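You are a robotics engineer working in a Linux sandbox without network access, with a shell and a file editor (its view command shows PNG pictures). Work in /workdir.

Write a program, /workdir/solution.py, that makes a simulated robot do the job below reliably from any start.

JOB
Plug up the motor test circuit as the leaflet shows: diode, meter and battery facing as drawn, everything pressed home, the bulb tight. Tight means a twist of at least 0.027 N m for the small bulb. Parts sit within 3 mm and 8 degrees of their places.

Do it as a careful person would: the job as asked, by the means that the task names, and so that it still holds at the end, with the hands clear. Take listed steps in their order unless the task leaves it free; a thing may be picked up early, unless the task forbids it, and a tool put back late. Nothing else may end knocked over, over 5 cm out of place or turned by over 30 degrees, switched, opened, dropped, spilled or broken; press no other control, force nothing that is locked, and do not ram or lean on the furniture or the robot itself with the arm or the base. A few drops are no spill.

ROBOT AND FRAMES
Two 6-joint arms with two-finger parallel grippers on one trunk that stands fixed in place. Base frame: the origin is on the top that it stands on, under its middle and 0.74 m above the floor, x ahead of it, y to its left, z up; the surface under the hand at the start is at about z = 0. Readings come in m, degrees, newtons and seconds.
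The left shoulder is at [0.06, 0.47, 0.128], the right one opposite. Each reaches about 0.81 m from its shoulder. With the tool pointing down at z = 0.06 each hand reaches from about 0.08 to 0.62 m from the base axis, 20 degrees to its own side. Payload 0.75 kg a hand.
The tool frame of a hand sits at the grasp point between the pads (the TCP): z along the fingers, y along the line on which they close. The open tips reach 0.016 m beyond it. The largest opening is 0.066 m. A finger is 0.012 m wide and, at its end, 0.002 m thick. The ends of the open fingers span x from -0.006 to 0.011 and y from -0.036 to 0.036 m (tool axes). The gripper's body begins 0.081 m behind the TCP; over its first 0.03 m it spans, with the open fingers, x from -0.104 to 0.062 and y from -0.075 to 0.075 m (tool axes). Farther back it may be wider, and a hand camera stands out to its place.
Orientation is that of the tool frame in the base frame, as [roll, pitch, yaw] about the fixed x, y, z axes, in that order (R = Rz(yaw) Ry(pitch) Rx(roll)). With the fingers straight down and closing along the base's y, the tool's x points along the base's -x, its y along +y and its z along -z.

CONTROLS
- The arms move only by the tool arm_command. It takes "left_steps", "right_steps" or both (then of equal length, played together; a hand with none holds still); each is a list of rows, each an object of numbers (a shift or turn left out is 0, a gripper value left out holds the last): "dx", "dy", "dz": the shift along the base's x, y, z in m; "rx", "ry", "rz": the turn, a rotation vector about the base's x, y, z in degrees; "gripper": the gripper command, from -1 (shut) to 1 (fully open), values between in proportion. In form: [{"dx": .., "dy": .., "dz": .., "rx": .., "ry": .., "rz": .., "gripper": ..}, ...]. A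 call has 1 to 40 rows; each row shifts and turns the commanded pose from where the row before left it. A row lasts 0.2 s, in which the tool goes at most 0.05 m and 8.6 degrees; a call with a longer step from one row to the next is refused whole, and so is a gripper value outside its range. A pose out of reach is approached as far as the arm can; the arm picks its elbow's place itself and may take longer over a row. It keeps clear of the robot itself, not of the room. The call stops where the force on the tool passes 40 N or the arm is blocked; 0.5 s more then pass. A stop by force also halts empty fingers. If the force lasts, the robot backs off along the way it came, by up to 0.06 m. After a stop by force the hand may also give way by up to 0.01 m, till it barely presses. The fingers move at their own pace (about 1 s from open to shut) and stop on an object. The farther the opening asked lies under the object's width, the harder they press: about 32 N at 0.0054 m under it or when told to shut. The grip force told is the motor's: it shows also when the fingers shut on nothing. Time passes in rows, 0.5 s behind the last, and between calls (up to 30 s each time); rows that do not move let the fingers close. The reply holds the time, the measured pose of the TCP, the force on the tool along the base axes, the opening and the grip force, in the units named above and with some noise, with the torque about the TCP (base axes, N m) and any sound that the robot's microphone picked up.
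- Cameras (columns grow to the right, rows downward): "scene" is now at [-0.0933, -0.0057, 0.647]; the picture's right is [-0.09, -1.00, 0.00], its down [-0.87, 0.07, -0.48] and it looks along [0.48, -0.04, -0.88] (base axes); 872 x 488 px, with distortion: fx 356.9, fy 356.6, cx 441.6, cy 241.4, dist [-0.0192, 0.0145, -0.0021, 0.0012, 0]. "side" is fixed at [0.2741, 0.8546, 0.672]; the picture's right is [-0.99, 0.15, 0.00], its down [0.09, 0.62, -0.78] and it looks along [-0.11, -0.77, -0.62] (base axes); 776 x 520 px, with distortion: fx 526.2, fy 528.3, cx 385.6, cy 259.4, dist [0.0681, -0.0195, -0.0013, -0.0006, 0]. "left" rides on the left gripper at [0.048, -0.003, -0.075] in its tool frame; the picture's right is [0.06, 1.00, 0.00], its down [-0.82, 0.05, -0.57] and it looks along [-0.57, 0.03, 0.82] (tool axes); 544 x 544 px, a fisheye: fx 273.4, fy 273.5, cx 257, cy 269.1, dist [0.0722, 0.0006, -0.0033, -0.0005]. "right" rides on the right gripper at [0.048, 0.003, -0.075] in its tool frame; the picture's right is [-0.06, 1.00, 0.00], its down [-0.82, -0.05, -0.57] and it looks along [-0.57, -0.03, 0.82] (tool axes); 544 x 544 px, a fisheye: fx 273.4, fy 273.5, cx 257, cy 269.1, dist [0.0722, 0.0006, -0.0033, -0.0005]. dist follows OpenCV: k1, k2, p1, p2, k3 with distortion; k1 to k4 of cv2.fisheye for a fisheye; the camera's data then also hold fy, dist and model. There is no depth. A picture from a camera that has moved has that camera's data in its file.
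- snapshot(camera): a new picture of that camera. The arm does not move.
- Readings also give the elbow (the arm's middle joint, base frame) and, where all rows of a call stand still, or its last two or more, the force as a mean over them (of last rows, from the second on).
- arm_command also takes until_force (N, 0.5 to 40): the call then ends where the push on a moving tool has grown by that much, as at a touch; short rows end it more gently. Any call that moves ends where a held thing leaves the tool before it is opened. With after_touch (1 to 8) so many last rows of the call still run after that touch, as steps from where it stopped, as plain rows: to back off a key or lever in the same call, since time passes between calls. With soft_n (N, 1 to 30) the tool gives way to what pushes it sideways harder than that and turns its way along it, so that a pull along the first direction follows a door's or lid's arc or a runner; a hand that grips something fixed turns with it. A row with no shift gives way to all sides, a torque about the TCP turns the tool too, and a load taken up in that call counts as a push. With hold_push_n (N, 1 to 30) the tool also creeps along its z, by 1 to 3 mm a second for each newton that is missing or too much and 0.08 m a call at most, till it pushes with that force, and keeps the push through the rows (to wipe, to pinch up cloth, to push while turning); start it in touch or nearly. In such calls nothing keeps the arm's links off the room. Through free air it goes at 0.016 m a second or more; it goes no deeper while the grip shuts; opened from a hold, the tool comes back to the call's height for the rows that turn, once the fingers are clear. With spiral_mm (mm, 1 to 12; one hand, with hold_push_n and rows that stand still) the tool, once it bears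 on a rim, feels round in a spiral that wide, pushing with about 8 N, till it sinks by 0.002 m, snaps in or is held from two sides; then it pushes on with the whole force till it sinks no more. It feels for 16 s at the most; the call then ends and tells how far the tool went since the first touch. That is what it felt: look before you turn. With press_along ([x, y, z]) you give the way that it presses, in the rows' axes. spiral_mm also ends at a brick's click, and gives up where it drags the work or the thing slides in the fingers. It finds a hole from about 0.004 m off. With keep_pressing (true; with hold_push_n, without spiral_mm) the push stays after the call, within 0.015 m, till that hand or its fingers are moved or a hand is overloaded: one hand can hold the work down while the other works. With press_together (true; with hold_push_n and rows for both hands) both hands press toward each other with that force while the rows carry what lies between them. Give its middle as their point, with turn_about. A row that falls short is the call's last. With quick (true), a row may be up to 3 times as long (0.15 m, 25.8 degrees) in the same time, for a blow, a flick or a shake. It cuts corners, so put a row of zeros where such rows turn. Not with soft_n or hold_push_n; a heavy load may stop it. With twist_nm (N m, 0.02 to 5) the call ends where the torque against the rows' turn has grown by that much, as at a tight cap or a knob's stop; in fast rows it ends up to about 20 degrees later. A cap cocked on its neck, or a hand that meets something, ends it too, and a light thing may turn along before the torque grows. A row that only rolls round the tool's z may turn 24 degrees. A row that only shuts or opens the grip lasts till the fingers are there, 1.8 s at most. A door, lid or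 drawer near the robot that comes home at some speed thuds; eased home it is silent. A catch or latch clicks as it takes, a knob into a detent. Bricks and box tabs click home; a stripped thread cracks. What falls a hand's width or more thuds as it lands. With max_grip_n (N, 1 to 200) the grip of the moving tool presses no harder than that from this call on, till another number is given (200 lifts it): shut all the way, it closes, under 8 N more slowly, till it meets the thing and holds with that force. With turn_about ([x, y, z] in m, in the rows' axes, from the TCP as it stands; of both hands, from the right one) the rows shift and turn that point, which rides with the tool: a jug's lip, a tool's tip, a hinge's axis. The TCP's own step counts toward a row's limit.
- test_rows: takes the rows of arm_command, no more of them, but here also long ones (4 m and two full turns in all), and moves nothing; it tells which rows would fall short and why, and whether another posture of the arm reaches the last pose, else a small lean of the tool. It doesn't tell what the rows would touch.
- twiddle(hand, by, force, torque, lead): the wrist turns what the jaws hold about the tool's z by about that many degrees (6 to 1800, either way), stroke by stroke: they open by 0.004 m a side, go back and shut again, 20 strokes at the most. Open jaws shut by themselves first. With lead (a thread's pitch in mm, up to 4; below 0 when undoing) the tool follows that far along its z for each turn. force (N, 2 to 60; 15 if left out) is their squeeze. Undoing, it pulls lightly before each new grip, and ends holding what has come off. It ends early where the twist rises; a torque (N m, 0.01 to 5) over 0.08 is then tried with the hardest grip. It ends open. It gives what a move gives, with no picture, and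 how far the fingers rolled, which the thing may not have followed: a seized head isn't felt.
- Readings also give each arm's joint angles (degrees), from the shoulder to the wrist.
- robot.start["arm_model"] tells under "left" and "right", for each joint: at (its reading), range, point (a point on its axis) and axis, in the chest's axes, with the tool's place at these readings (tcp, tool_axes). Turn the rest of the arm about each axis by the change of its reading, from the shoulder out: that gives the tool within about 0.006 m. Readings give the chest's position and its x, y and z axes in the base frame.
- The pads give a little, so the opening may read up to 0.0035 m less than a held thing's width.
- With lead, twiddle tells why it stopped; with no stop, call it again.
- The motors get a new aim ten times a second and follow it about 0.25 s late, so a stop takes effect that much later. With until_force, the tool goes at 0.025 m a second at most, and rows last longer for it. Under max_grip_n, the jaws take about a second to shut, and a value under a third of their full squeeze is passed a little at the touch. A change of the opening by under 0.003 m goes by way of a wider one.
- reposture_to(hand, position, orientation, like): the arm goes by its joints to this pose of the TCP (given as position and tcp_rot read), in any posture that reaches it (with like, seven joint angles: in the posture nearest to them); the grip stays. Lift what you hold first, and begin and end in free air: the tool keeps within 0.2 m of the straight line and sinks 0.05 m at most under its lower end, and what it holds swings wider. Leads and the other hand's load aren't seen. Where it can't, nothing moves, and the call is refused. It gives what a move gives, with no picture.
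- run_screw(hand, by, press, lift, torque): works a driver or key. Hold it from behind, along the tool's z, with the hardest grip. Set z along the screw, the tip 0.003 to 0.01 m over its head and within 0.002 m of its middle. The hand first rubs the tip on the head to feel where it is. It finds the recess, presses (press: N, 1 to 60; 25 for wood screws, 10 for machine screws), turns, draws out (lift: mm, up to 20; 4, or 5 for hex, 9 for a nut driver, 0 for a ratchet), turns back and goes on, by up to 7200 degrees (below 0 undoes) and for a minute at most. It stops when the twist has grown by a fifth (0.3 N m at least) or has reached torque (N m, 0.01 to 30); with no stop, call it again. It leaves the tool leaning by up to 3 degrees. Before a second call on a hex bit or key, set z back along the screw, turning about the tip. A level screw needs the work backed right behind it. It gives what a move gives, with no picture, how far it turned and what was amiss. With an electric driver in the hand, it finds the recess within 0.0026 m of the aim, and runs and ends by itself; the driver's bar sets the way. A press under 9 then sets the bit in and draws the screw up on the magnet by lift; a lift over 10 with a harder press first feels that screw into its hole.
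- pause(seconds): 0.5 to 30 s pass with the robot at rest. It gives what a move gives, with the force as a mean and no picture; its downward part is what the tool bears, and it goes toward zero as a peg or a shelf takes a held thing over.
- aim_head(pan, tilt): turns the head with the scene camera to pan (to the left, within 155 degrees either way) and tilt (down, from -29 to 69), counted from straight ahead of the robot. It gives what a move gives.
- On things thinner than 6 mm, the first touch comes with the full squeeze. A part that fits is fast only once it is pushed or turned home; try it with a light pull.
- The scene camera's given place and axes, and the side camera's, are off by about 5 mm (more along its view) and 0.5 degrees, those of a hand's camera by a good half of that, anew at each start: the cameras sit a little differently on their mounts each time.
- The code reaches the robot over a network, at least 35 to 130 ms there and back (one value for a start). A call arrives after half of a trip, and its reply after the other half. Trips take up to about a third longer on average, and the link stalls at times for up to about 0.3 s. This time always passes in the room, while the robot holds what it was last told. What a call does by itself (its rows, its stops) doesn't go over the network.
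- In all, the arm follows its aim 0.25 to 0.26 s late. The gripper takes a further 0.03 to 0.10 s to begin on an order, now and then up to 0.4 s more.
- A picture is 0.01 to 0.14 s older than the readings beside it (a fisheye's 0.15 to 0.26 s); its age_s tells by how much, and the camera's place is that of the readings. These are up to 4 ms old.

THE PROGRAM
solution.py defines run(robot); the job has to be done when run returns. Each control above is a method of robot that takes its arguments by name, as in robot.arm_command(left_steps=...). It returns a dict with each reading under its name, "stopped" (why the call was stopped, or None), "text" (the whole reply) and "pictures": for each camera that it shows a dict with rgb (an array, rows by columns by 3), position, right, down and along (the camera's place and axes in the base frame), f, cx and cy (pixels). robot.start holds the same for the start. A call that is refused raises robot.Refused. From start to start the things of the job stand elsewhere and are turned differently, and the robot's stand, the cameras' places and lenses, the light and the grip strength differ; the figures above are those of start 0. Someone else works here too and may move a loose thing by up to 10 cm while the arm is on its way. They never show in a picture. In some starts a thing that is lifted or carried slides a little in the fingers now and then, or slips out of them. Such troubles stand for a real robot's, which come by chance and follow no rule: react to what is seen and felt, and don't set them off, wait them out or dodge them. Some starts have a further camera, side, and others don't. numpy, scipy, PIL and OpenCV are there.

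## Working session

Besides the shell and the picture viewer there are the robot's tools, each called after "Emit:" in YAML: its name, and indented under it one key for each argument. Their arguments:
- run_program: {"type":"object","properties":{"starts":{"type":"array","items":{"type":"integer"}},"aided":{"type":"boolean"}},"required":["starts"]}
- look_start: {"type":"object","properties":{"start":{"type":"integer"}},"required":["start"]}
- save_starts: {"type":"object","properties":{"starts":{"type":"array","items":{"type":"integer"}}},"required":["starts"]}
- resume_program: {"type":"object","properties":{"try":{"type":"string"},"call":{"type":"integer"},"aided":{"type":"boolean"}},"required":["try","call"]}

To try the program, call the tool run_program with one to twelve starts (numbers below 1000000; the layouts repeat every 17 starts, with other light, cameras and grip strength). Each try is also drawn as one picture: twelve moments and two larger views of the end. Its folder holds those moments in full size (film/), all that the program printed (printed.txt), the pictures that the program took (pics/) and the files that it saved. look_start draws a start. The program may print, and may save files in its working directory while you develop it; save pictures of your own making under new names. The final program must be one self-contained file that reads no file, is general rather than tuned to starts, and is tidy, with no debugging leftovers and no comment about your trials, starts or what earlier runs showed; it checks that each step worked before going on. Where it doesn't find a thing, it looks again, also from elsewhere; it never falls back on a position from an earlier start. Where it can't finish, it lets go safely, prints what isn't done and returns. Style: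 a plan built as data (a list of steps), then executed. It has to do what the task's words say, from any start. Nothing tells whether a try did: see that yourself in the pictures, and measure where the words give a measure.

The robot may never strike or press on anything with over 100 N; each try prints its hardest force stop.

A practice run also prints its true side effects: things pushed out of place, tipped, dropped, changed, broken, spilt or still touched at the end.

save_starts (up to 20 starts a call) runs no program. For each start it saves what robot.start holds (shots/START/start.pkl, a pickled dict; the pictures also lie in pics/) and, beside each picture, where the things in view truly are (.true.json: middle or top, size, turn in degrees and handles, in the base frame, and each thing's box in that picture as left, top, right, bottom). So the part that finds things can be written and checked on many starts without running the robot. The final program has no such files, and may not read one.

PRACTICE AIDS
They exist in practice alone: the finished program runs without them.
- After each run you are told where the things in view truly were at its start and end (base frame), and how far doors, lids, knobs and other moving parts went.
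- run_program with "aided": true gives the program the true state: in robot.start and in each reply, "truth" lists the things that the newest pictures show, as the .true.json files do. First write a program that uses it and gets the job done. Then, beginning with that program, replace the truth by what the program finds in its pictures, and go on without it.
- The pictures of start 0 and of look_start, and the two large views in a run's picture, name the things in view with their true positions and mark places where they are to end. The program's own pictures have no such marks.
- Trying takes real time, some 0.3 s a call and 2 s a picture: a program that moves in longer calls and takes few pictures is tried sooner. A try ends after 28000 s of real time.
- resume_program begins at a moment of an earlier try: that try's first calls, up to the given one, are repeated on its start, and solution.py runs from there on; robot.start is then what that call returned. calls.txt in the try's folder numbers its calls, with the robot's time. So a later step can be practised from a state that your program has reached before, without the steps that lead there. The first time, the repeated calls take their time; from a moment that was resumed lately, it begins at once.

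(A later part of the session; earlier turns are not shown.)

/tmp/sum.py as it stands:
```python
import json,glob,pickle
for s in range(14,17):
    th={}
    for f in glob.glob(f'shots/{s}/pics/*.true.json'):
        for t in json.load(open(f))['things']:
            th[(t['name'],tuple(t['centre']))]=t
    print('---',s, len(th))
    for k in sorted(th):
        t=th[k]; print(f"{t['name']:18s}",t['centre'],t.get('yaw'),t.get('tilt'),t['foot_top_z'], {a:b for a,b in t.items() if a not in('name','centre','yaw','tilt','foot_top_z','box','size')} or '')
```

View /workdir/v/m0.png

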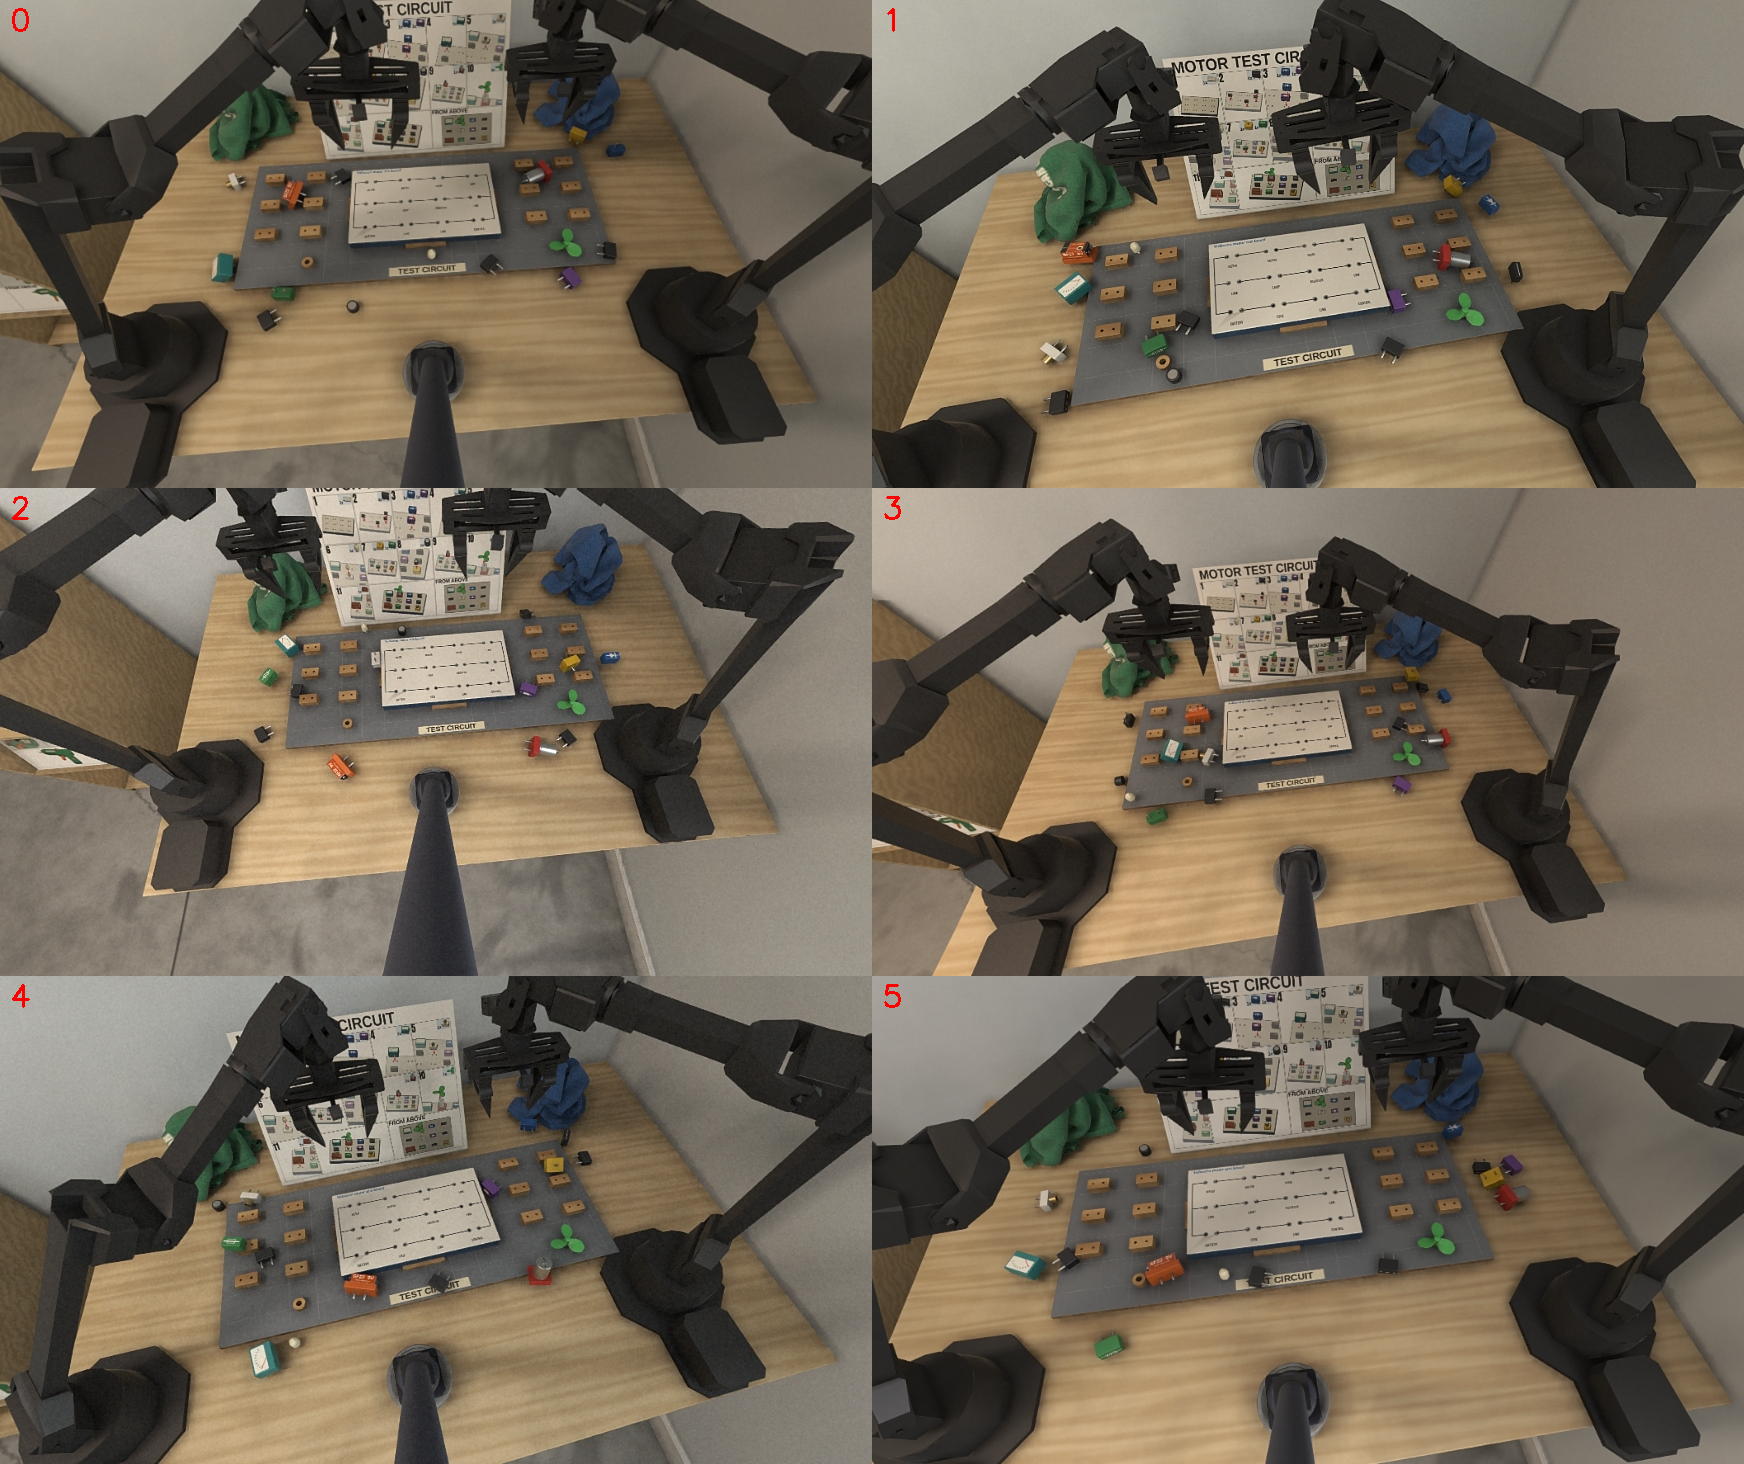

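View /workdir/v/m1.png

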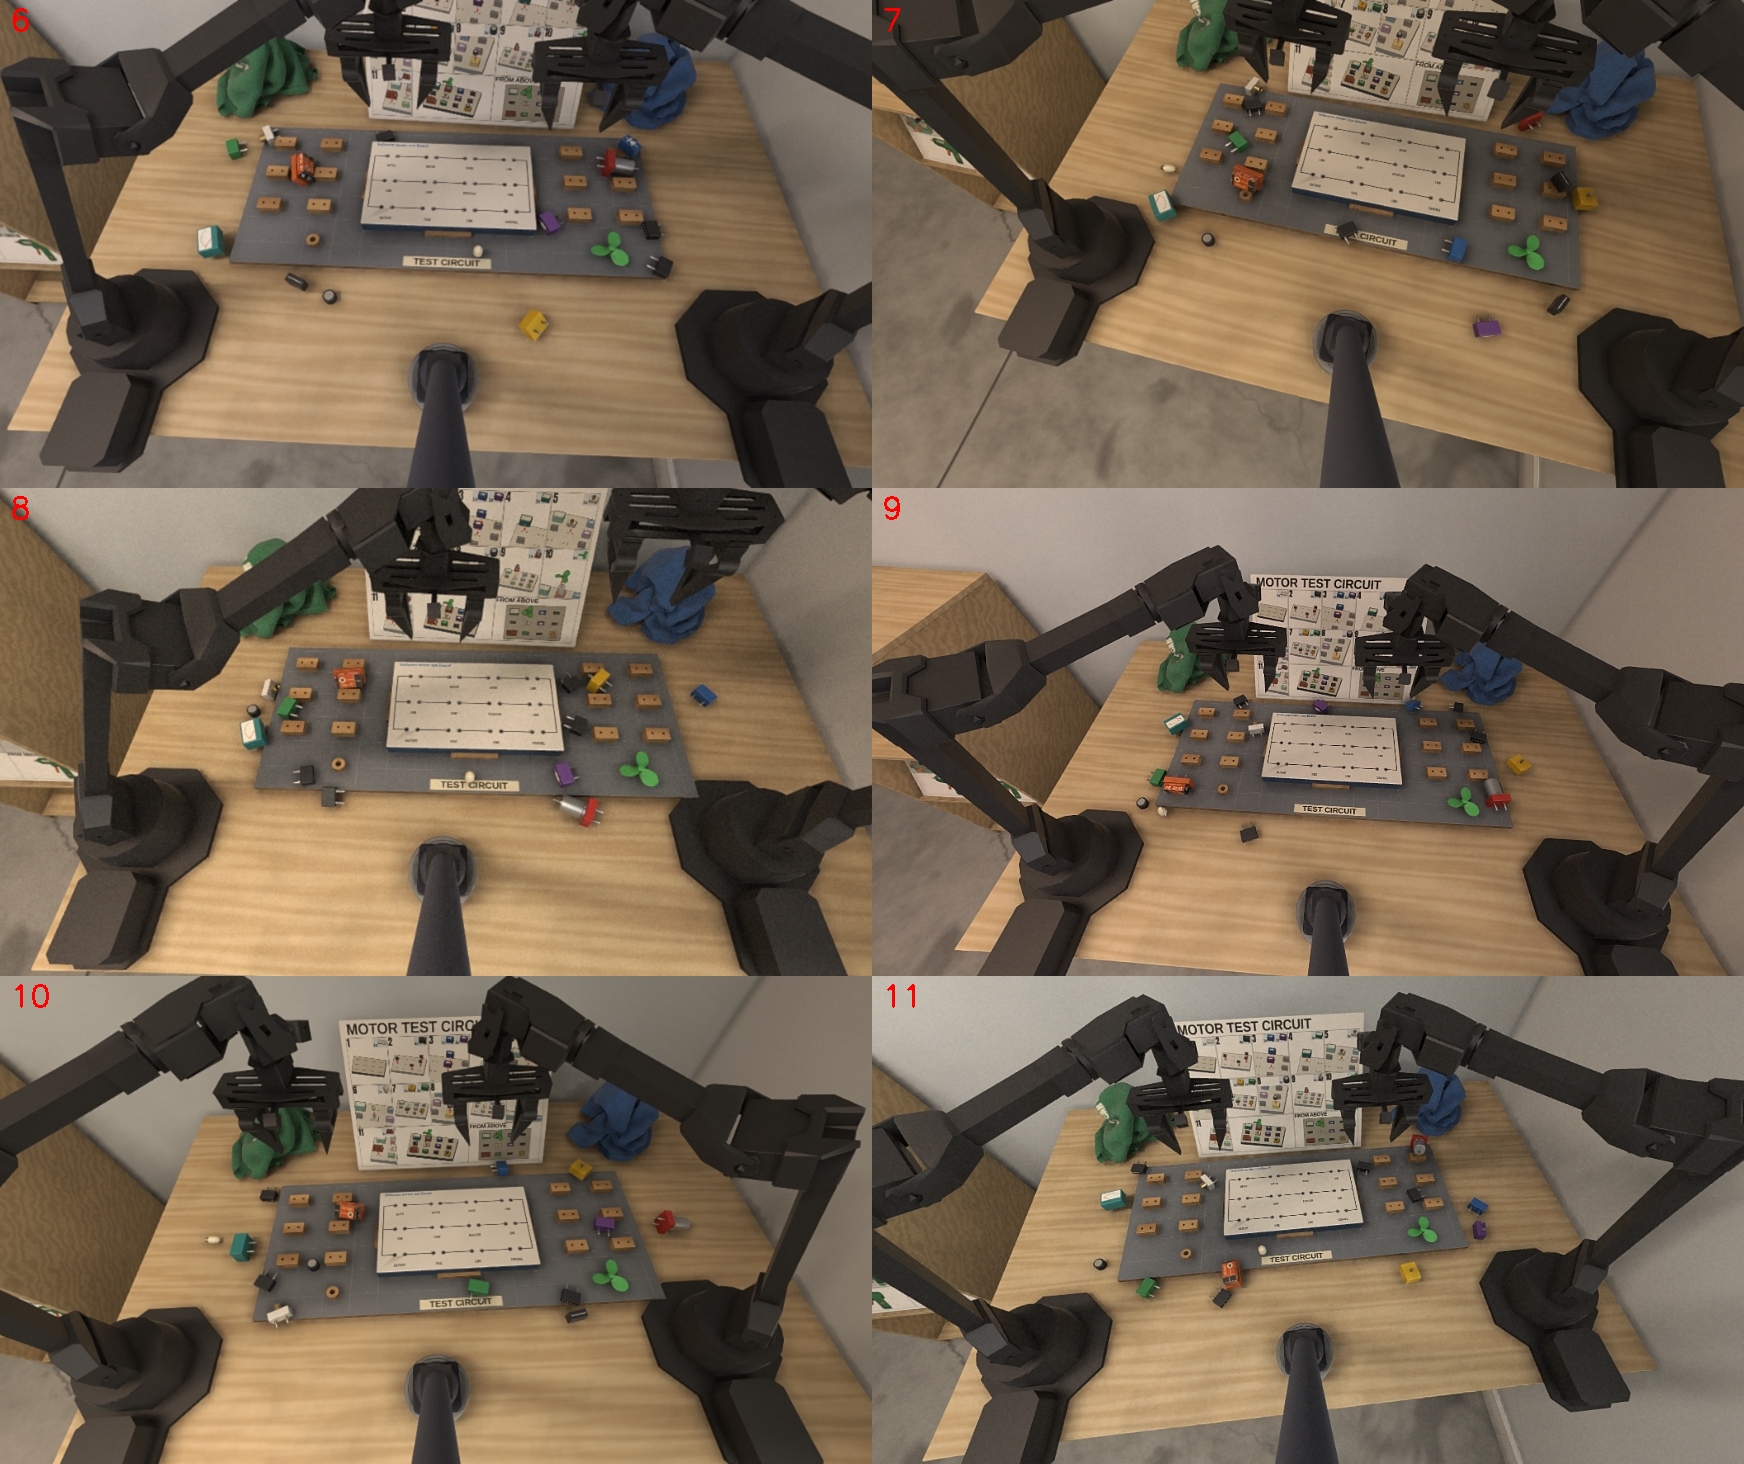

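```bash
cd /workdir; sed -i "s/t\['foot_top_z'\]/t.get('foot_top_z')/" /tmp/sum.py; python3 /tmp/sum.py
cat > solution.py <<'E'
import numpy as np, time, cv2
from scipy.spatial.transform import Rotation as Rot
def pose(r,h):
    return np.array(r[h+'_position']), Rot.from_euler('xyz',r[h+'_tcp_rot'],degrees=True)
def go(robot,r,h,p,R,grip=None,**k):
    p0,R0=pose(r,h)
    d=np.array(p)-p0; w=(R*R0.inv()).as_rotvec(degrees=True)
    n=int(max(np.ceil(np.linalg.norm(d)/0.04),np.ceil(np.linalg.norm(w)/8),1))
    rows=[dict(dx=d[0]/n,dy=d[1]/n,dz=d[2]/n,rx=w[0]/n,ry=w[1]/n,rz=w[2]/n) for i in range(n)]
    if grip is not None:
        for x in rows:x['gripper']=grip
    t=time.time()
    r=robot.arm_command(**{h+'_steps':rows},**k)
    print('move',time.time()-t,list(r['pictures']),r['text'])
    return r
def run(robot):
    print([x for x in dir(robot) if not x.startswith('_')])
    r=robot.start
    print(r.keys())
    print(r.get('truth'))
    D=Rot.from_euler('xyz',[180,0,180],degrees=True)
    r=go(robot,r,'right',[0.25,-0.35,0.25],D)
    R=Rot.from_euler('y',-20,degrees=True)*D
    for p in ([0.40,0.08,0.22],[0.44,0.08,0.15],[0.44,-0.06,0.15],[0.47,-0.06,0.22],[0.47,0.08,0.22],[0.44,0.08,0.09],[0.44,-0.08,0.09]):
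        r=go(robot,r,'left',p,R)
        t=time.time()
        s=robot.snapshot(camera='left')
        print('snap',time.time()-t,s.keys(),s['text'])
    r=go(robot,r,'left',[0.25,0.35,0.25],D)
    r=robot.aim_head(pan=0,tilt=40)
    print(r.keys(),list(r['pictures']))
    s=robot.snapshot(camera='scene')
E
```

```text
--- 14 16
battery plug       [0.496, 0.226, 0.015] 98.0 97 [-0.002, 0.033] 
blue club t-shirt  [0.62, -0.412, 0.037] None None None {'corners': [[0.513, -0.413, 0.003], [0.64, -0.511, 0.014], [0.719, -0.409, 0.064], [0.598, -0.288, 0.01]], 'top_z': 0.119, 'own_corners': [[0.632, -0.48, 0.002], [0.602, -0.435, 0.002], [0.61, -0.302, 0.001], [0.683, -0.426, 0.005]], 'lies_open': 0.17, 'neck': [0.627, -0.375, 0.056]}
bulb holder        [0.463, 0.285, 0.022] 6.0 90 [0.012, 0.032] 
control knob       [0.147, 0.308, 0.008] 137.0 0 [0.0, 0.015] 
current meter      [0.448, 0.363, 0.031] -173.0 0 [0.012, 0.05] 
diode plug         [0.177, -0.39, 0.018] 55.0 90 [0.0, 0.036] 
fuse plug          [0.255, 0.259, 0.022] -89.0 90 [0.012, 0.032] 
link plug          [0.262, 0.18, 0.019] 95.0 90 [0.012, 0.026] 
link plug          [0.265, -0.39, 0.018] 146.0 1 [0.0, 0.036] 
link plug          [0.402, 0.301, 0.019] -20.0 90 [0.012, 0.026] 
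link plug          [0.504, 0.0, 0.018] -92.0 180 [0.0, 0.036] 
motor plug         [0.114, -0.107, 0.017] -31.0 98 [-0.007, 0.041] 
resistor plug      [0.401, -0.276, 0.022] -41.0 90 [0.012, 0.032] 
small bulb         [0.313, 0.411, 0.014] -177.0 0 [0.0, 0.029] 
speed control      [0.321, -0.338, 0.029] -91.0 44 [0.002, 0.056] 
test propeller     [0.224, -0.27, 0.027] -90.0 0 [0.022, 0.033] 
--- 15 16
battery plug       [0.029, 0.096, 0.022] -90.0 180 [0.0, 0.043] 
bulb holder        [0.118, 0.298, 0.022] 60.0 90 [0.012, 0.032] 
circuit leaflet    [0.51, -0.003, 0.133] -90.0 0 [0.0, 0.265] 
control knob       [0.315, 0.267, 0.02] -148.0 0 [0.012, 0.027] 
current meter      [0.319, 0.413, 0.019] 59.0 0 [0.0, 0.038] 
diode plug         [0.003, -0.267, 0.01] -120.0 90 [0.0, 0.02] 
fuse plug          [0.016, 0.207, 0.01] -9.0 90 [0.0, 0.02] 
link plug          [0.236, -0.403, 0.018] 103.0 1 [0.0, 0.036] 
link plug          [0.354, 0.197, 0.019] 25.0 90 [0.012, 0.026] 
link plug          [0.369, 0.05, 0.019] 88.0 90 [0.012, 0.026] 
link plug          [0.374, 0.337, 0.019] 115.0 90 [0.012, 0.026] 
motor plug         [0.283, -0.459, 0.016] 169.0 95 [-0.004, 0.036] 
resistor plug      [0.223, -0.32, 0.022] -107.0 90 [0.012, 0.032] 
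small bulb         [0.368, 0.395, 0.014] 161.0 0 [0.0, 0.029] 
speed control      [0.267, -0.323, 0.037] 45.0 0 [0.014, 0.06] 
test propeller     [0.124, -0.27, 0.027] -90.0 0 [0.022, 0.033] 
--- 16 16
battery plug       [0.164, 0.305, 0.021] -168.0 8 [-0.002, 0.045] 
bulb holder        [0.394, 0.19, 0.022] 90.0 90 [0.012, 0.032] 
control knob       [0.347, 0.398, 0.008] -143.0 0 [0.0, 0.015] 
current meter      [0.494, 0.262, 0.019] 102.0 0 [0.0, 0.038] 
diode plug         [0.222, -0.427, 0.01] -171.0 90 [0.0, 0.02] 
fuse plug          [0.323, 0.285, 0.022] 69.0 90 [0.012, 0.032] 
link plug          [0.155, 0.352, 0.007] -98.0 90 [0.0, 0.014] 
link plug          [0.16, -0.202, 0.018] -90.0 180 [0.0, 0.036] 
link plug          [0.244, 0.365, 0.019] 119.0 90 [0.012, 0.026] 
link plug          [0.364, -0.369, 0.019] -132.0 90 [0.012, 0.026] 
motor plug         [0.1, -0.283, 0.016] 47.0 95 [-0.004, 0.036] 
motor test board   [0.34, 0.0, 0.024] -90.0 0 [0.012, 0.036] 
resistor plug      [0.293, -0.177, 0.022] 10.0 90 [0.012, 0.032] 
small bulb         [0.195, -0.109, 0.026] -165.0 0 [0.012, 0.041] 
speed control      [0.449, -0.386, 0.023] 66.0 0 [0.0, 0.046] 
test propeller     [0.224, -0.27, 0.027] -90.0 0 [0.022, 0.033] 
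```

Emit:
run_program:
  starts: [0]
  aided: true

```text
start 0: the program ran to its end; ended at 16 s after 18 calls; force stops 0; side effects: none; picture: runs/003_start0/film.png
truly, at the start (base frame, m): link plug middle [0.12, 0.292, 0.007], turned -149.0 degrees; current meter middle [0.223, 0.389, 0.015], turned 9.0 degrees; bulb holder middle [0.441, 0.416, 0.01], turned -153.0 degrees; link plug middle [0.426, 0.18, 0.019], turned -147.0 degrees; fuse plug middle [0.164, 0.273, 0.018], turned 84.0 degrees; battery plug middle [0.379, 0.271, 0.029], turned -12.0 degrees; diode plug middle [0.465, -0.458, 0.018], turned 93.0 degrees; link plug middle [0.189, -0.125, 0.019], turned 131.0 degrees; resistor plug middle [0.152, -0.266, 0.01], turned -154.0 degrees; motor plug middle [0.394, -0.251, 0.028], turned 22.0 degrees; link plug middle [0.205, -0.353, 0.019], turned -14.0 degrees; speed control middle [0.512, -0.376, 0.015], turned -127.0 degrees; small bulb middle [0.219, -0.01, 0.026], turned -97.0 degrees; control knob middle [0.131, 0.142, 0.008], turned -17.0 degrees; test propeller middle [0.224, -0.27, 0.027], turned -90.0 degrees; motor test board middle [0.34, 0.0, 0.024], turned -90.0 degrees
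truly, at the end (base frame, m): link plug middle [0.12, 0.292, 0.007], turned -149.0 degrees; current meter middle [0.223, 0.389, 0.015], turned 9.0 degrees; bulb holder middle [0.441, 0.416, 0.01], turned -153.0 degrees; link plug middle [0.426, 0.18, 0.019], turned -147.0 degrees; fuse plug middle [0.164, 0.273, 0.018], turned 84.0 degrees; battery plug middle [0.379, 0.271, 0.029], turned -12.0 degrees; diode plug middle [0.465, -0.458, 0.018], turned 93.0 degrees; link plug middle [0.189, -0.125, 0.019], turned 131.0 degrees; resistor plug middle [0.152, -0.266, 0.01], turned -154.0 degrees; motor plug middle [0.394, -0.251, 0.028], turned 22.0 degrees; link plug middle [0.205, -0.353, 0.019], turned -14.0 degrees; speed control middle [0.512, -0.376, 0.015], turned -127.0 degrees; small bulb middle [0.219, -0.01, 0.026], turned -97.0 degrees; control knob middle [0.131, 0.142, 0.008], turned -17.0 degrees; test propeller middle [0.224, -0.27, 0.027], turned -90.0 degrees; motor test board middle [0.34, 0.0, 0.024], turned -90.0 degrees
e tool's z of: [230.0, -110.0]
chest position: [-0.0, -0.0002, 0.1279]
chest axes: [[1.0, 0.0, 0.0], [0.0, 1.0, 0.0], [0.0, 0.0, 1.0]]
head pan, tilt: [-4.9, 61.2]
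snap 1.412081003189087 dict_keys(['stopped', 'text', 'taken', 'truth', 'pictures']) taken
move 1.3881070613861084 [] time: 10.8
left_position: [0.438, -0.0287, 0.0984]
left_tcp_rot: [-179.4, 20.3, 180.0]
left_force: [-4.3, 6.2, 1.2]
left_wrist_torque: [-0.02, 0.07, -0.05]
left_opening: 0.066
left_grasp_force: 0.1
left_joint angles: [58.1, 62.4, 0.0, 13.8, -16.7, 92.2, 55.6]
left_elbow: [0.215, 0.2212, 0.2141]
left hand out of reach, approached as far as the arm can: row 4 (row 4: the arm is stretched; short by 0.015 m and 0.0 degrees)
right_position: [0.2508, -0.3495, 0.2519]
right_tcp_rot: [-180.0, -0.2, -179.9]
right_force: [6.2, 4.8, 2.3]
right_wrist_torque: [0.06, -0.2, -0.03]
right_opening: 0.066
right_grasp_force: 0.1
right_joint angles: [32.2, -25.0, 0.0, 109.9, 0.1, 95.3, 32.0]
right_elbow: [-0.0018, -0.509, 0.4251]
left joints allow a turn about the tool's z of: [230.0, -120.0]
chest position: [-0.0, -0.0002, 0.1279]
chest axes: [[1.0, 0.0, 0.0], [0.0, 1.0, 0.0], [0.0, 0.0, 1.0]]
head pan, tilt: [-4.9, 61.2]
snap 1.9851579666137695 dict_keys(['stopped', 'text', 'taken', 'truth', 'pictures']) taken
move 2.5636463165283203 [] time: 14.1
left_position: [0.2531, 0.3439, 0.259]
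left_tcp_rot: [-179.1, 0.9, -179.2]
left_force: [8.3, -6.5, 5.4]
left_wrist_torque: [-0.04, -0.23, 0.07]
left_opening: 0.066
left_grasp_force: 0.0
left_joint angles: [32.9, -24.8, 0.0, 108.4, 0.3, 95.1, 33.7]
left_elbow: [0.0002, 0.509, 0.425]
right_position: [0.2504, -0.3497, 0.252]
right_tcp_rot: [-180.0, -0.2, -179.9]
right_force: [3.8, 2.9, 1.6]
right_wrist_torque: [0.03, -0.13, -0.02]
right_opening: 0.066
right_grasp_force: 0.1
right_joint angles: [32.2, -25.0, 0.0, 109.9, 0.1, 95.3, 32.0]
right_elbow: [-0.0018, -0.509, 0.4251]
left joints allow a turn about the tool's z of: [200.0, -140.0]
chest position: [-0.0, -0.0002, 0.1279]
chest axes: [[1.0, 0.0, 0.0], [0.0, 1.0, 0.0], [0.0, 0.0, 1.0]]
head pan, tilt: [-4.9, 61.2]
dict_keys(['stopped', 'text', 'time', 'left_position', 'left_tcp_rot', 'left_force', 'left_wrist_torque', 'left_opening', 'left_grasp_force', 'left_joint angles', 'left_elbow', 'right_position', 'right_tcp_rot', 'right_force', 'right_wrist_torque', 'right_opening', 'right_grasp_force', 'right_joint angles', 'right_elbow', 'chest position', 'chest axes', 'head pan, tilt', 'truth', 'pictures']) []
```

```bash
cd /workdir; ls -R runs/003_start0; head -c 7000 runs/003_start0/printed.txt; cat runs/003_start0/calls.txt | cut -c1-200; grep -E '^(move|snap)' runs/003_start0/printed.txt | cut -c1-60
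```

```text
runs/003_start0:
calls.txt
film
film.png
pics
printed.txt
solution.py

runs/003_start0/film:
00_0s.png
01_0s.png
02_5s.png
03_5s.png
04_5s.png
05_11s.png
06_11s.png
07_15s.png
08_15s.png
09_15s.png
10_16s.png
11_16s.png

runs/003_start0/pics:
000_left.json
000_left.png
000_right.json
000_right.png
000_scene.json
000_scene.png
000_side.json
000_side.png
003_left.json
003_left.png
005_left.json
005_left.png
008_left.json
008_left.png
010_left.json
010_left.png
012_left.json
012_left.png
014_left.json
014_left.png
017_left.json
017_left.png
020_scene.json
020_scene.png
['Refused', 'start']
dict_keys(['stopped', 'text', 'time', 'left_position', 'left_tcp_rot', 'left_force', 'left_wrist_torque', 'left_opening', 'left_grasp_force', 'left_joint angles', 'left_elbow', 'right_position', 'right_tcp_rot', 'right_force', 'right_wrist_torque', 'right_opening', 'right_grasp_force', 'right_joint angles', 'right_elbow', 'chest position', 'chest axes', 'head pan, tilt', 'truth', 'pictures', 'arm_model'])
[{'name': 'link plug', 'centre': [0.12, 0.292, 0.007], 'size': [0.032, 0.014, 0.036], 'yaw': -149.0, 'tilt': 90, 'foot_top_z': [0.0, 0.014]}, {'name': 'current meter', 'centre': [0.223, 0.389, 0.015], 'size': [0.046, 0.034, 0.038], 'yaw': 9.0, 'tilt': 41, 'foot_top_z': [-0.011, 0.04]}, {'name': 'bulb holder', 'centre': [0.441, 0.416, 0.01], 'size': [0.036, 0.02, 0.04], 'yaw': -153.0, 'tilt': 90, 'foot_top_z': [0.0, 0.02]}, {'name': 'link plug', 'centre': [0.426, 0.18, 0.019], 'size': [0.032, 0.014, 0.036], 'yaw': -147.0, 'tilt': 90, 'foot_top_z': [0.012, 0.026]}, {'name': 'fuse plug', 'centre': [0.164, 0.273, 0.018], 'size': [0.036, 0.02, 0.036], 'yaw': 84.0, 'tilt': 180, 'foot_top_z': [0.0, 0.036]}, {'name': 'battery plug', 'centre': [0.379, 0.271, 0.029], 'size': [0.056, 0.03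, 0.043], 'yaw': -12.0, 'tilt': 60, 'foot_top_z': [0.005, 0.052]}, {'name': 'diode plug', 'centre': [0.465, -0.458, 0.018], 'size': [0.036, 0.02, 0.036], 'yaw': 93.0, 'tilt': 180, 'foot_top_z': [0.0, 0.036]}, {'name': 'link plug', 'centre': [0.189, -0.125, 0.019], 'size': [0.032, 0.014, 0.036], 'yaw': 131.0, 'tilt': 90, 'foot_top_z': [0.012, 0.026]}, {'name': 'resistor plug', 'centre': [0.152, -0.266, 0.01], 'size': [0.036, 0.02, 0.036], 'yaw': -154.0, 'tilt': 90, 'foot_top_z': [0.0, 0.02]}, {'name': 'motor plug', 'centre': [0.394, -0.251, 0.028], 'size': [0.038, 0.034, 0.08], 'yaw': 22.0, 'tilt': 95, 'foot_top_z': [0.008, 0.048]}, {'name': 'link plug', 'centre': [0.205, -0.353, 0.019], 'size': [0.032, 0.014, 0.036], 'yaw': -14.0, 'tilt': 90, 'foot_top_z': [0.012, 0.026]}, {'name': 'speed control', 'centre': [0.512, -0.376, 0.015], 'size': [0.036, 0.03, 0.046], 'yaw': -127.0, 'tilt': 90, 'foot_top_z': [0.0, 0.03]}, {'name': 'small bulb', 'centre': [0.219, -0.01, 0.026], 'size': [0.015, 0.015, 0.028], 'yaw': -97.0, 'tilt': 0, 'foot_top_z': [0.012, 0.041]}, {'name': 'control knob', 'centre': [0.131, 0.142, 0.008], 'size': [0.022, 0.022, 0.015], 'yaw': -17.0, 'tilt': 0, 'foot_top_z': [0.0, 0.015]}, {'name': 'test propeller', 'centre': [0.224, -0.27, 0.027], 'size': [0.058, 0.062, 0.01], 'yaw': -90.0, 'tilt': 0, 'foot_top_z': [0.022, 0.033]}, {'name': 'motor test board', 'centre': [0.34, 0.0, 0.024], 'size': [0.3, 0.18, 0.024], 'yaw': -90.0, 'tilt': 0, 'foot_top_z': [0.012, 0.036]}]
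move 1.3322677612304688 [] time: 1.6
left_position: [0.2826, 0.0603, 0.2712]
left_tcp_rot: [179.4, -0.5, 179.8]
left_force: [-5.3, 8.6, -6.3]
left_wrist_torque: [-0.17, -0.18, 0.08]
left_opening: 0.066
left_grasp_force: 0.0
left_joint angles: [61.4, 26.4, 0.0, 44.1, 0.2, 110.4, 61.2]
left_elbow: [0.1492, 0.306, 0.37]
right_position: [0.2535, -0.3472, 0.2524]
right_tcp_rot: [179.9, 0.1, -179.8]
right_force: [7.7, 6.7, 5.0]
right_wrist_torque: [0.1, -0.3, -0.05]
right_opening: 0.066
right_grasp_force: 0.0
right_joint angles: [32.3, -24.4, 0.0, 109.4, 0.1, 95.0, 32.1]
right_elbow: [0.001, -0.507, 0.4259]
right joints allow a turn about the tool's z of: [140.0, -200.0]
chest position: [-0.0, -0.0002, 0.1279]
chest axes: [[1.0, 0.0, 0.0], [0.0, 1.0, 0.0], [0.0, 0.0, 1.0]]
head pan, tilt: [-4.9, 61.2]
move 1.1896142959594727 [] time: 3.0
left_position: [0.4002, 0.0781, 0.2063]
left_tcp_rot: [178.9, 18.7, 179.4]
left_force: [11.8, -16.7, 5.1]
left_wrist_torque: [0.08, 0.21, 0.07]
left_opening: 0.066
left_grasp_force: 0.1
left_joint angles: [55.0, 25.4, 0.0, 60.4, -15.8, 84.2, 54.8]
left_elbow: [0.165, 0.3201, 0.373]
right_position: [0.2517, -0.3488, 0.2523]
right_tcp_rot: [179.9, 0.0, -179.8]
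right_force: [7.2, 6.3, 4.4]
right_wrist_torque: [0.13, -0.27, -0.04]
right_opening: 0.066
right_grasp_force: 0.0
right_joint angles: [32.2, -24.8, 0.0, 109.7, 0.1, 95.2, 32.0]
right_elbow: [-0.001, -0.5081, 0.4249]
left joints allow a turn about the tool's z of: [230.0, -120.0]
chest position: [-0.0, -0.0002, 0.1279]
chest axes: [[1.0, 0.0, 0.0], [0.0, 1.0, 0.0], [0.0, 0.0, 1.0]]
head pan, tilt: [-4.9, 61.2]
snap 1.6319916248321533 dict_keys(['stopped', 'text', 'taken', 'truth', 'pictures']) taken
move 0.8168108463287354 [] time: 4.1
left_position: [0.4372, 0.0838, 0.1717]
left_tcp_rot: [-177.9, 21.5, -179.4]
left_force: [1.5, -3.5, 6.0]
left_wrist_torque: [0.09, 0.15, 0.03]
left_opening: 0.066
left_grasp_force: 0.0
left_joint angles: [51.3, 26.4, 0.0, 66.0, -16.1, 73.0, 54.2]
left_elbow: [0.177, 0.3239, 0.3699]
right_position: [0.2516, -0.349, 0.2521]
right_tcp_rot: [179.9, -0.1, -179.9]
right_force: [7.9, 5.8, 4.3]
right_wrist_torque: [0.09, -0.25, -0.06]
right_opening: 0.066
right_grasp_force: 0.2
right_joint angles: [32.2, -24.8, 0.0, 109.7, 0.1, 95.2, 32.0]
right_elbow: [-0.001, -0.5081, 0.4249]
left joints allow a turn about the tool's z of: [230.0, -120.0]
chest position: [-0.0, -0.0002, 0.1279]
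chest axes: [[1.0, 0.0, 0.0], [0.0, 1.0, 0.0], [0.0, 0.0, 1.0]]
head pan, tilt: [-4.9, 61.2]
snap 1.444687843322754 dict_keys(['stopped', 'text', 'taken', 'truth', 'pictures']) taken
move 1.1606857776641846 [] time: 5.4
left_position: [0.4399, -0.0064, 0.1524]
left_tcp_rot: [-179.3, 20.8, -179.8]
left_force: [-10.7, 16.7, -4.0]
left_wrist_torque: [-0.2, -0.05, -0.02]
left_opening: 0.066
left_grasp_force: 0.0
left_joint angles: [56.9, 54.0, 0.0, 19.8, -16.9, 93.7, 53.9]
left_elbow: [0.212, 0.2371, 0.2561]
left hand out of reach, approached as far as the arm can: row 3 (row 3: the arm is stretched; short by 0.017 m and 0.0 degrees)
right_position: [0.2513, -0.3491, 0.2521]
right_tcp_rot: [179.9, -0.1, -179.9]
right_force: [6.9, 6.1, 2.6]
right_wrist_torque: [0.04, -0.29, -0.04]
right_opening: 0.066
right_grasp_force: 0.1
right_joint angles: [32.2, -24.9, 0.0, 109.8, 0.1, 95.2, 32.0]
right_elbow: [-0.001, -0.5081, 0.4249]
left joints allow a turn about the tool's z of: [220.0, -120.0]
chest position: [-0.0, -0.0002, 0.1279]
chest axes: [[1.0, 0.0, 0.0], [0.0, 1.0, 0.0], [0.0, 0.0, 1.0]]
head pan, tilt: [-4.9, 61.2]
snap 1.8402798175811768 dict_keys(['stopped', 'text', 'taken', 'truth', 'pictures']) taken
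move 0.7810468673706055 [] time: 6.3
left_position: [0.4394, -0.0058, 0.148]
left_tcp_rot: [-180.0, 20.3, 180.0]
left_force: [-9.4, 15.0, -3.7]
left_wrist_torque: [-0.28, -0.07, -0.1]
left_opening: 0.066
left_grasp_force: 0.0
left_joint angles: [56.9, 55.2, 0.0, 18.4, -16.9, 94.8, 53.7]
left_elbow: [0.213, 0.235, 0.2509]
left hand out of reach, approached as far as the arm can: row 1 (row 1: the arm is stretched; short by 0.03 m and 0.0 degrees)
right_position: [0.2512, -0.3492, 0.252]
right_tcp_rot: [-180.0, -0.1, -179.9]
right_force: [7.8, 5.8, 2.6]
right_wrist_torque: [0.08, -0.22, 0.0]
right_opening: 0.066
right_grasp1 1.6 s arm_command
2 3.0 s arm_command
3 3.1 s snapshot
4 4.1 s arm_command
5 4.2 s snapshot
6 5.4 s arm_command
7 5.5 s snapshot
8 6.3 s arm_command
9 6.4 s snapshot
10 7.6 s arm_command
11 7.7 s snapshot
12 9.1 s arm_command
13 9.2 s snapshot
14 10.8 s arm_command
15 10.9 s snapshot
16 14.1 s arm_command
17 15.4 s aim_head
18 15.5 s snapshot
move 1.3322677612304688 [] time: 1.6
move 1.1896142959594727 [] time: 3.0
snap 1.6319916248321533 dict_keys(['stopped', 'text', 'taken
move 0.8168108463287354 [] time: 4.1
snap 1.444687843322754 dict_keys(['stopped', 'text', 'taken'
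move 1.1606857776641846 [] time: 5.4
snap 1.8402798175811768 dict_keys(['stopped', 'text', 'taken
move 0.7810468673706055 [] time: 6.3
snap 1.3218457698822021 dict_keys(['stopped', 'text', 'taken
move 0.9592757225036621 [] time: 7.6
snap 1.511415719985962 dict_keys(['stopped', 'text', 'taken'
move 1.3223323822021484 [] time: 9.1
snap 1.412081003189087 dict_keys(['stopped', 'text', 'taken'
move 1.3881070613861084 [] time: 10.8
snap 1.9851579666137695 dict_keys(['stopped', 'text', 'taken
move 2.5636463165283203 [] time: 14.1
```

View /workdir/runs/003_start0/film.png

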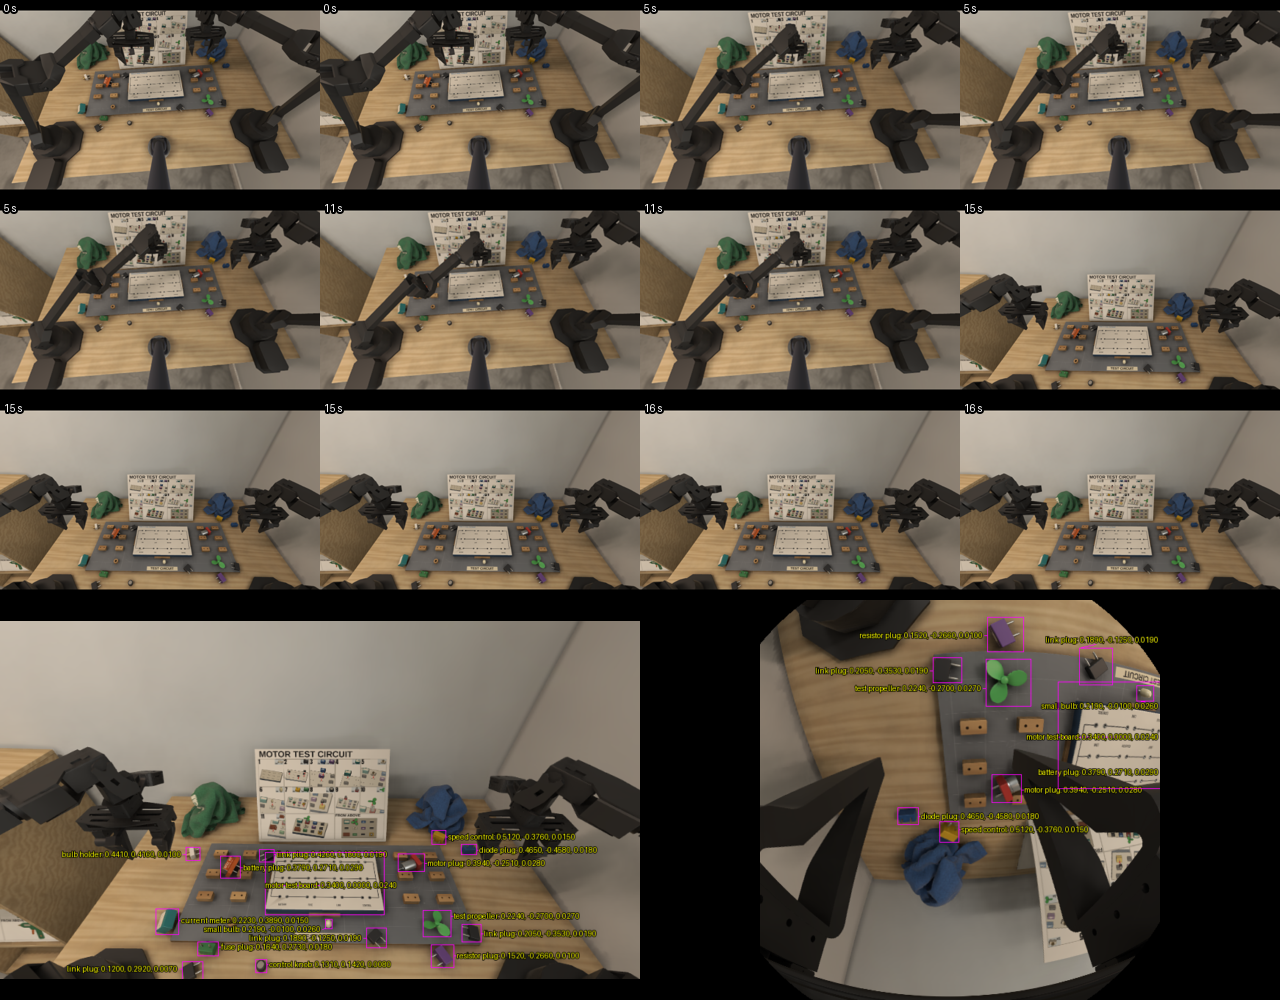

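```bash
cd /workdir; python3 -c "
import cv2,numpy as np
a=[cv2.imread(f'runs/003_start0/pics/{n}_left.png')[::-1,::-1] for n in ['003','005','008','012','014','017']]
cv2.imwrite('v/a.png',np.vstack([np.hstack(a[:3]),np.hstack(a[3:])]))"
```

```text
(no output)
```

View /workdir/v/a.png

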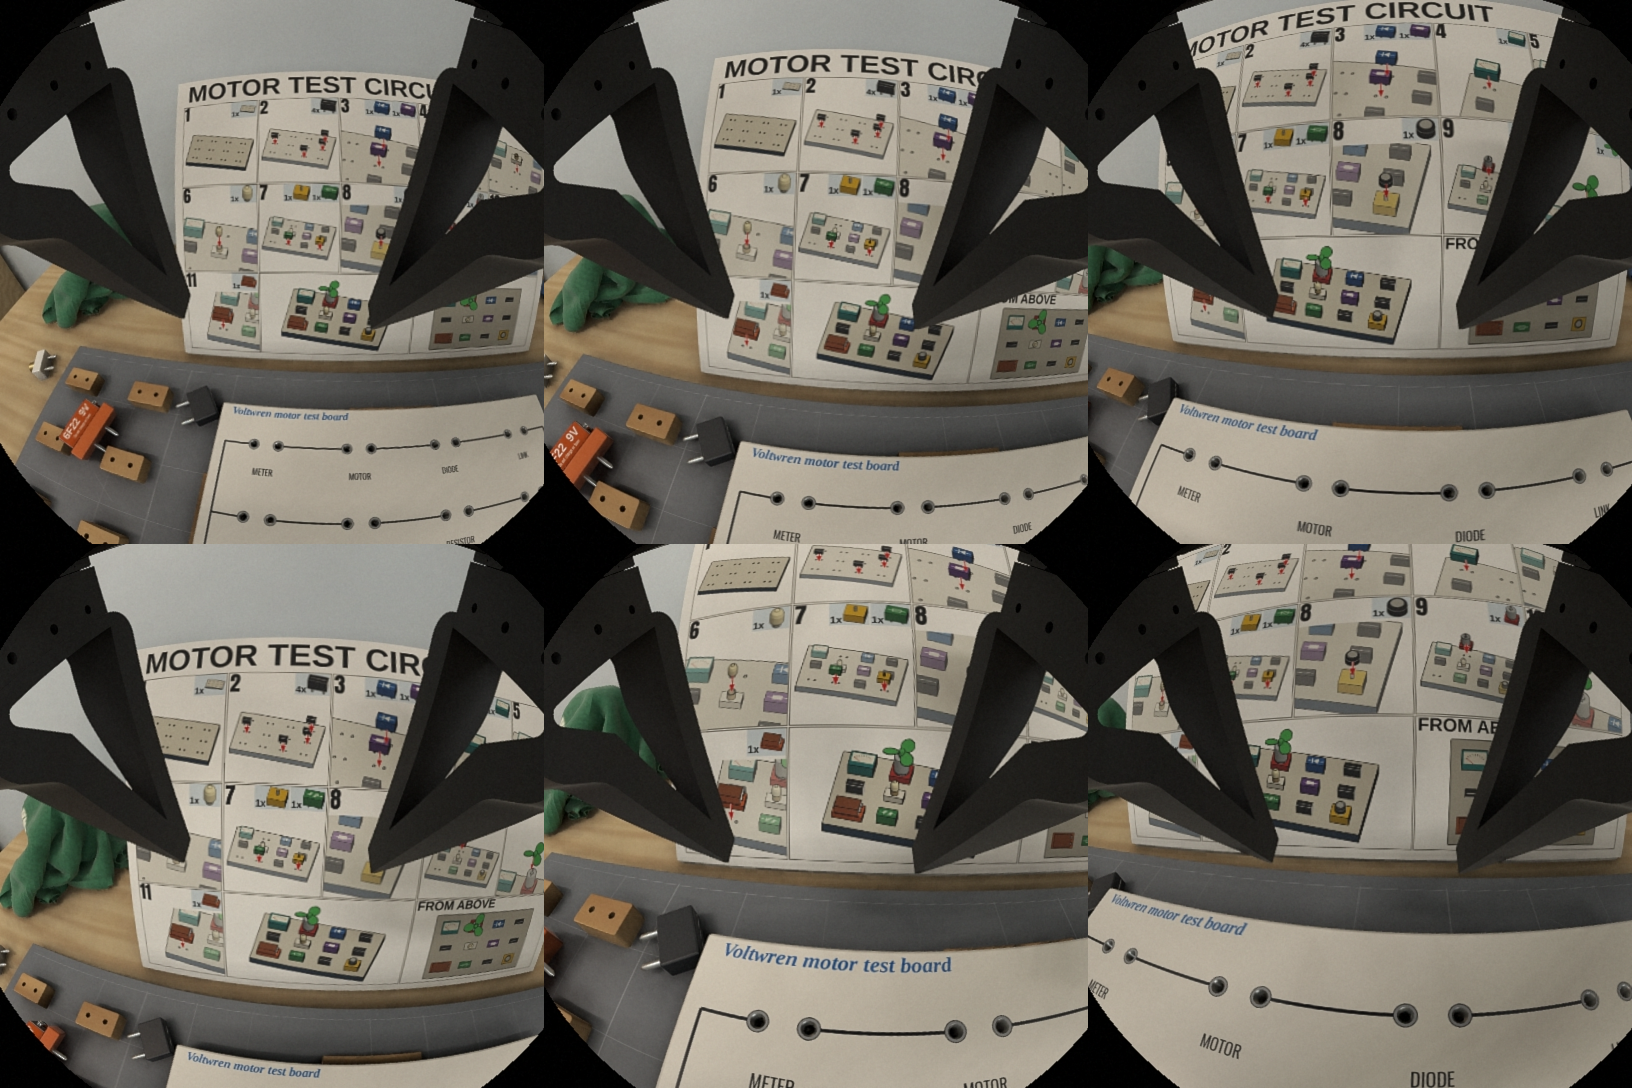

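```bash
cd /workdir; grep -ho '{"name": "circuit leaflet[^}]*}' shots/*/pics/*.true.json | head -3; cat shots/*/pics/*.true.json | grep -o '"name": "[^"]*"' | sort | uniq -c
mkdir -p dev; cat > dev/basic.py <<'E'
import numpy as np, time, cv2, pickle
from scipy.spatial.transform import Rotation as Rot
D=Rot.from_euler('xyz',[180,0,180],degrees=True)
def E(ax,a): return Rot.from_euler(ax,a,degrees=True)
def pose(r,h):
    return np.array(r[h+'_position']), Rot.from_euler('xyz',r[h+'_tcp_rot'],degrees=True)
class B:
    def __init__(s,robot):
        s.robot=robot; s.r=robot.start; s.cmd={h:pose(s.r,h) for h in('left','right')}; s.log=[]
    def go(s,grip=None,hold=0,step=0.045,**t):
        k={a:t.pop(a) for a in list(t) if a not in('left','right')}
        n=1;dd={}
        for h,(p,R) in t.items():
            p0,R0=s.cmd[h]; d=np.array(p)-p0; w=(R*R0.inv()).as_rotvec(degrees=True); dd[h]=(d,w)
            n=int(max(n,np.ceil(np.linalg.norm(d)/step),np.ceil(np.linalg.norm(w)/8.3)))
            s.cmd[h]=(np.array(p,float),R)
        a={}
        for h,(d,w) in dd.items():
            rows=[dict(dx=d[0]/n,dy=d[1]/n,dz=d[2]/n,rx=w[0]/n,ry=w[1]/n,rz=w[2]/n) for i in range(n)]+[{'dx':0} for i in range(hold)]
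            if grip is not None:
                for x in rows:x['gripper']=grip
            a[h+'_steps']=rows
        r=s.robot.arm_command(**a,**k); s.r=r
        for h in t:
            p,R=pose(r,h)
            print(round(r['time'],1),h,'cmd',np.round(s.cmd[h][0],4),'err',np.round((p-s.cmd[h][0])*1000,1),np.round((R*s.cmd[h][1].inv()).as_rotvec(degrees=True),1),'F',r[h+'_force'],r[h+'_opening'],r[h+'_grasp_force'],r['stopped'],[l for l in r['text'].split('\n') if not l.startswith(('left_','right_','time','chest','head')) and 'allow a turn' not in l])
        return r
    def snap(s,c,tag=None):
        x=s.robot.snapshot(camera=c)
        s.log.append(dict(cam=c,tag=tag,pic=x['pictures'][c],r={k:v for k,v in s.r.items() if k!='pictures'},truth=x.get('truth')))
        return x['pictures'][c]
    def save(s):
        pickle.dump(s.log,open('log.pkl','wb'))
E
cat > solution.py <<'E'
import sys; sys.path.insert(0,'/workdir/dev')
from basic import *
def run(robot):
    b=B(robot)
    b.go(left=([0.25,0.3,0.25],D),right=([0.35,-0.15,0.2],D))
    R=E('y',-45)*D
    for p in ([0.53,-0.12,0.08],[0.52,-0.12,0.10],[0.58,-0.14,0.19],[0.57,-0.03,0.19],[0.55,-0.12,0.13],[0.51,-0.01,0.09]):
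        b.go(right=(p,R),hold=2); b.snap('right','leaf')
    b.go(right=([0.35,-0.15,0.2],D))
    for p,R in (([0.36,-0.05,0.15],D),([0.36,-0.05,0.10],D),([0.33,-0.08,0.12],E('z',60)*D),([0.33,-0.08,0.12],E('z',120)*D),([0.33,-0.05,0.12],E('z',60)*E('y',-20)*D),([0.38,-0.10,0.12],E('y',25)*D)):
        b.go(right=(p,R),hold=2); b.snap('right','board')
    b.go(right=([0.25,-0.3,0.25],D))
    b.go(left=([0.45,0.15,0.2],D))
    R=E('y',-45)*D
    b.go(left=([0.51,0.14,0.09],R),hold=2); b.snap('left','leaf')
    b.save()
E
```

```text
{"name": "circuit leaflet", "centre": [0.51, -0.003, 0.133], "size": [0.42, 0.193, 0.265], "yaw": -90.0, "tilt": 0, "foot_top_z": [0.0, 0.265], "box": [1, 219, 303, 476]}
{"name": "circuit leaflet", "centre": [0.51, -0.003, 0.133], "size": [0.42, 0.193, 0.265], "yaw": -90.0, "tilt": 0, "foot_top_z": [0.0, 0.265], "box": [102, 206, 494, 496]}
{"name": "circuit leaflet", "centre": [0.51, -0.003, 0.133], "size": [0.42, 0.193, 0.265], "yaw": -90.0, "tilt": 0, "foot_top_z": [0.0, 0.265], "box": [349, -10, 575, 151]}
     68 "name": "battery plug"
      4 "name": "blue club t-shirt"
     68 "name": "bulb holder"
      4 "name": "circuit leaflet"
     68 "name": "control knob"
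     68 "name": "current meter"
     68 "name": "diode plug"
     68 "name": "fuse plug"
    272 "name": "link plug"
     68 "name": "motor plug"
     60 "name": "motor test board"
     68 "name": "resistor plug"
     68 "name": "small bulb"
     68 "name": "speed control"
     68 "name": "test propeller"
```

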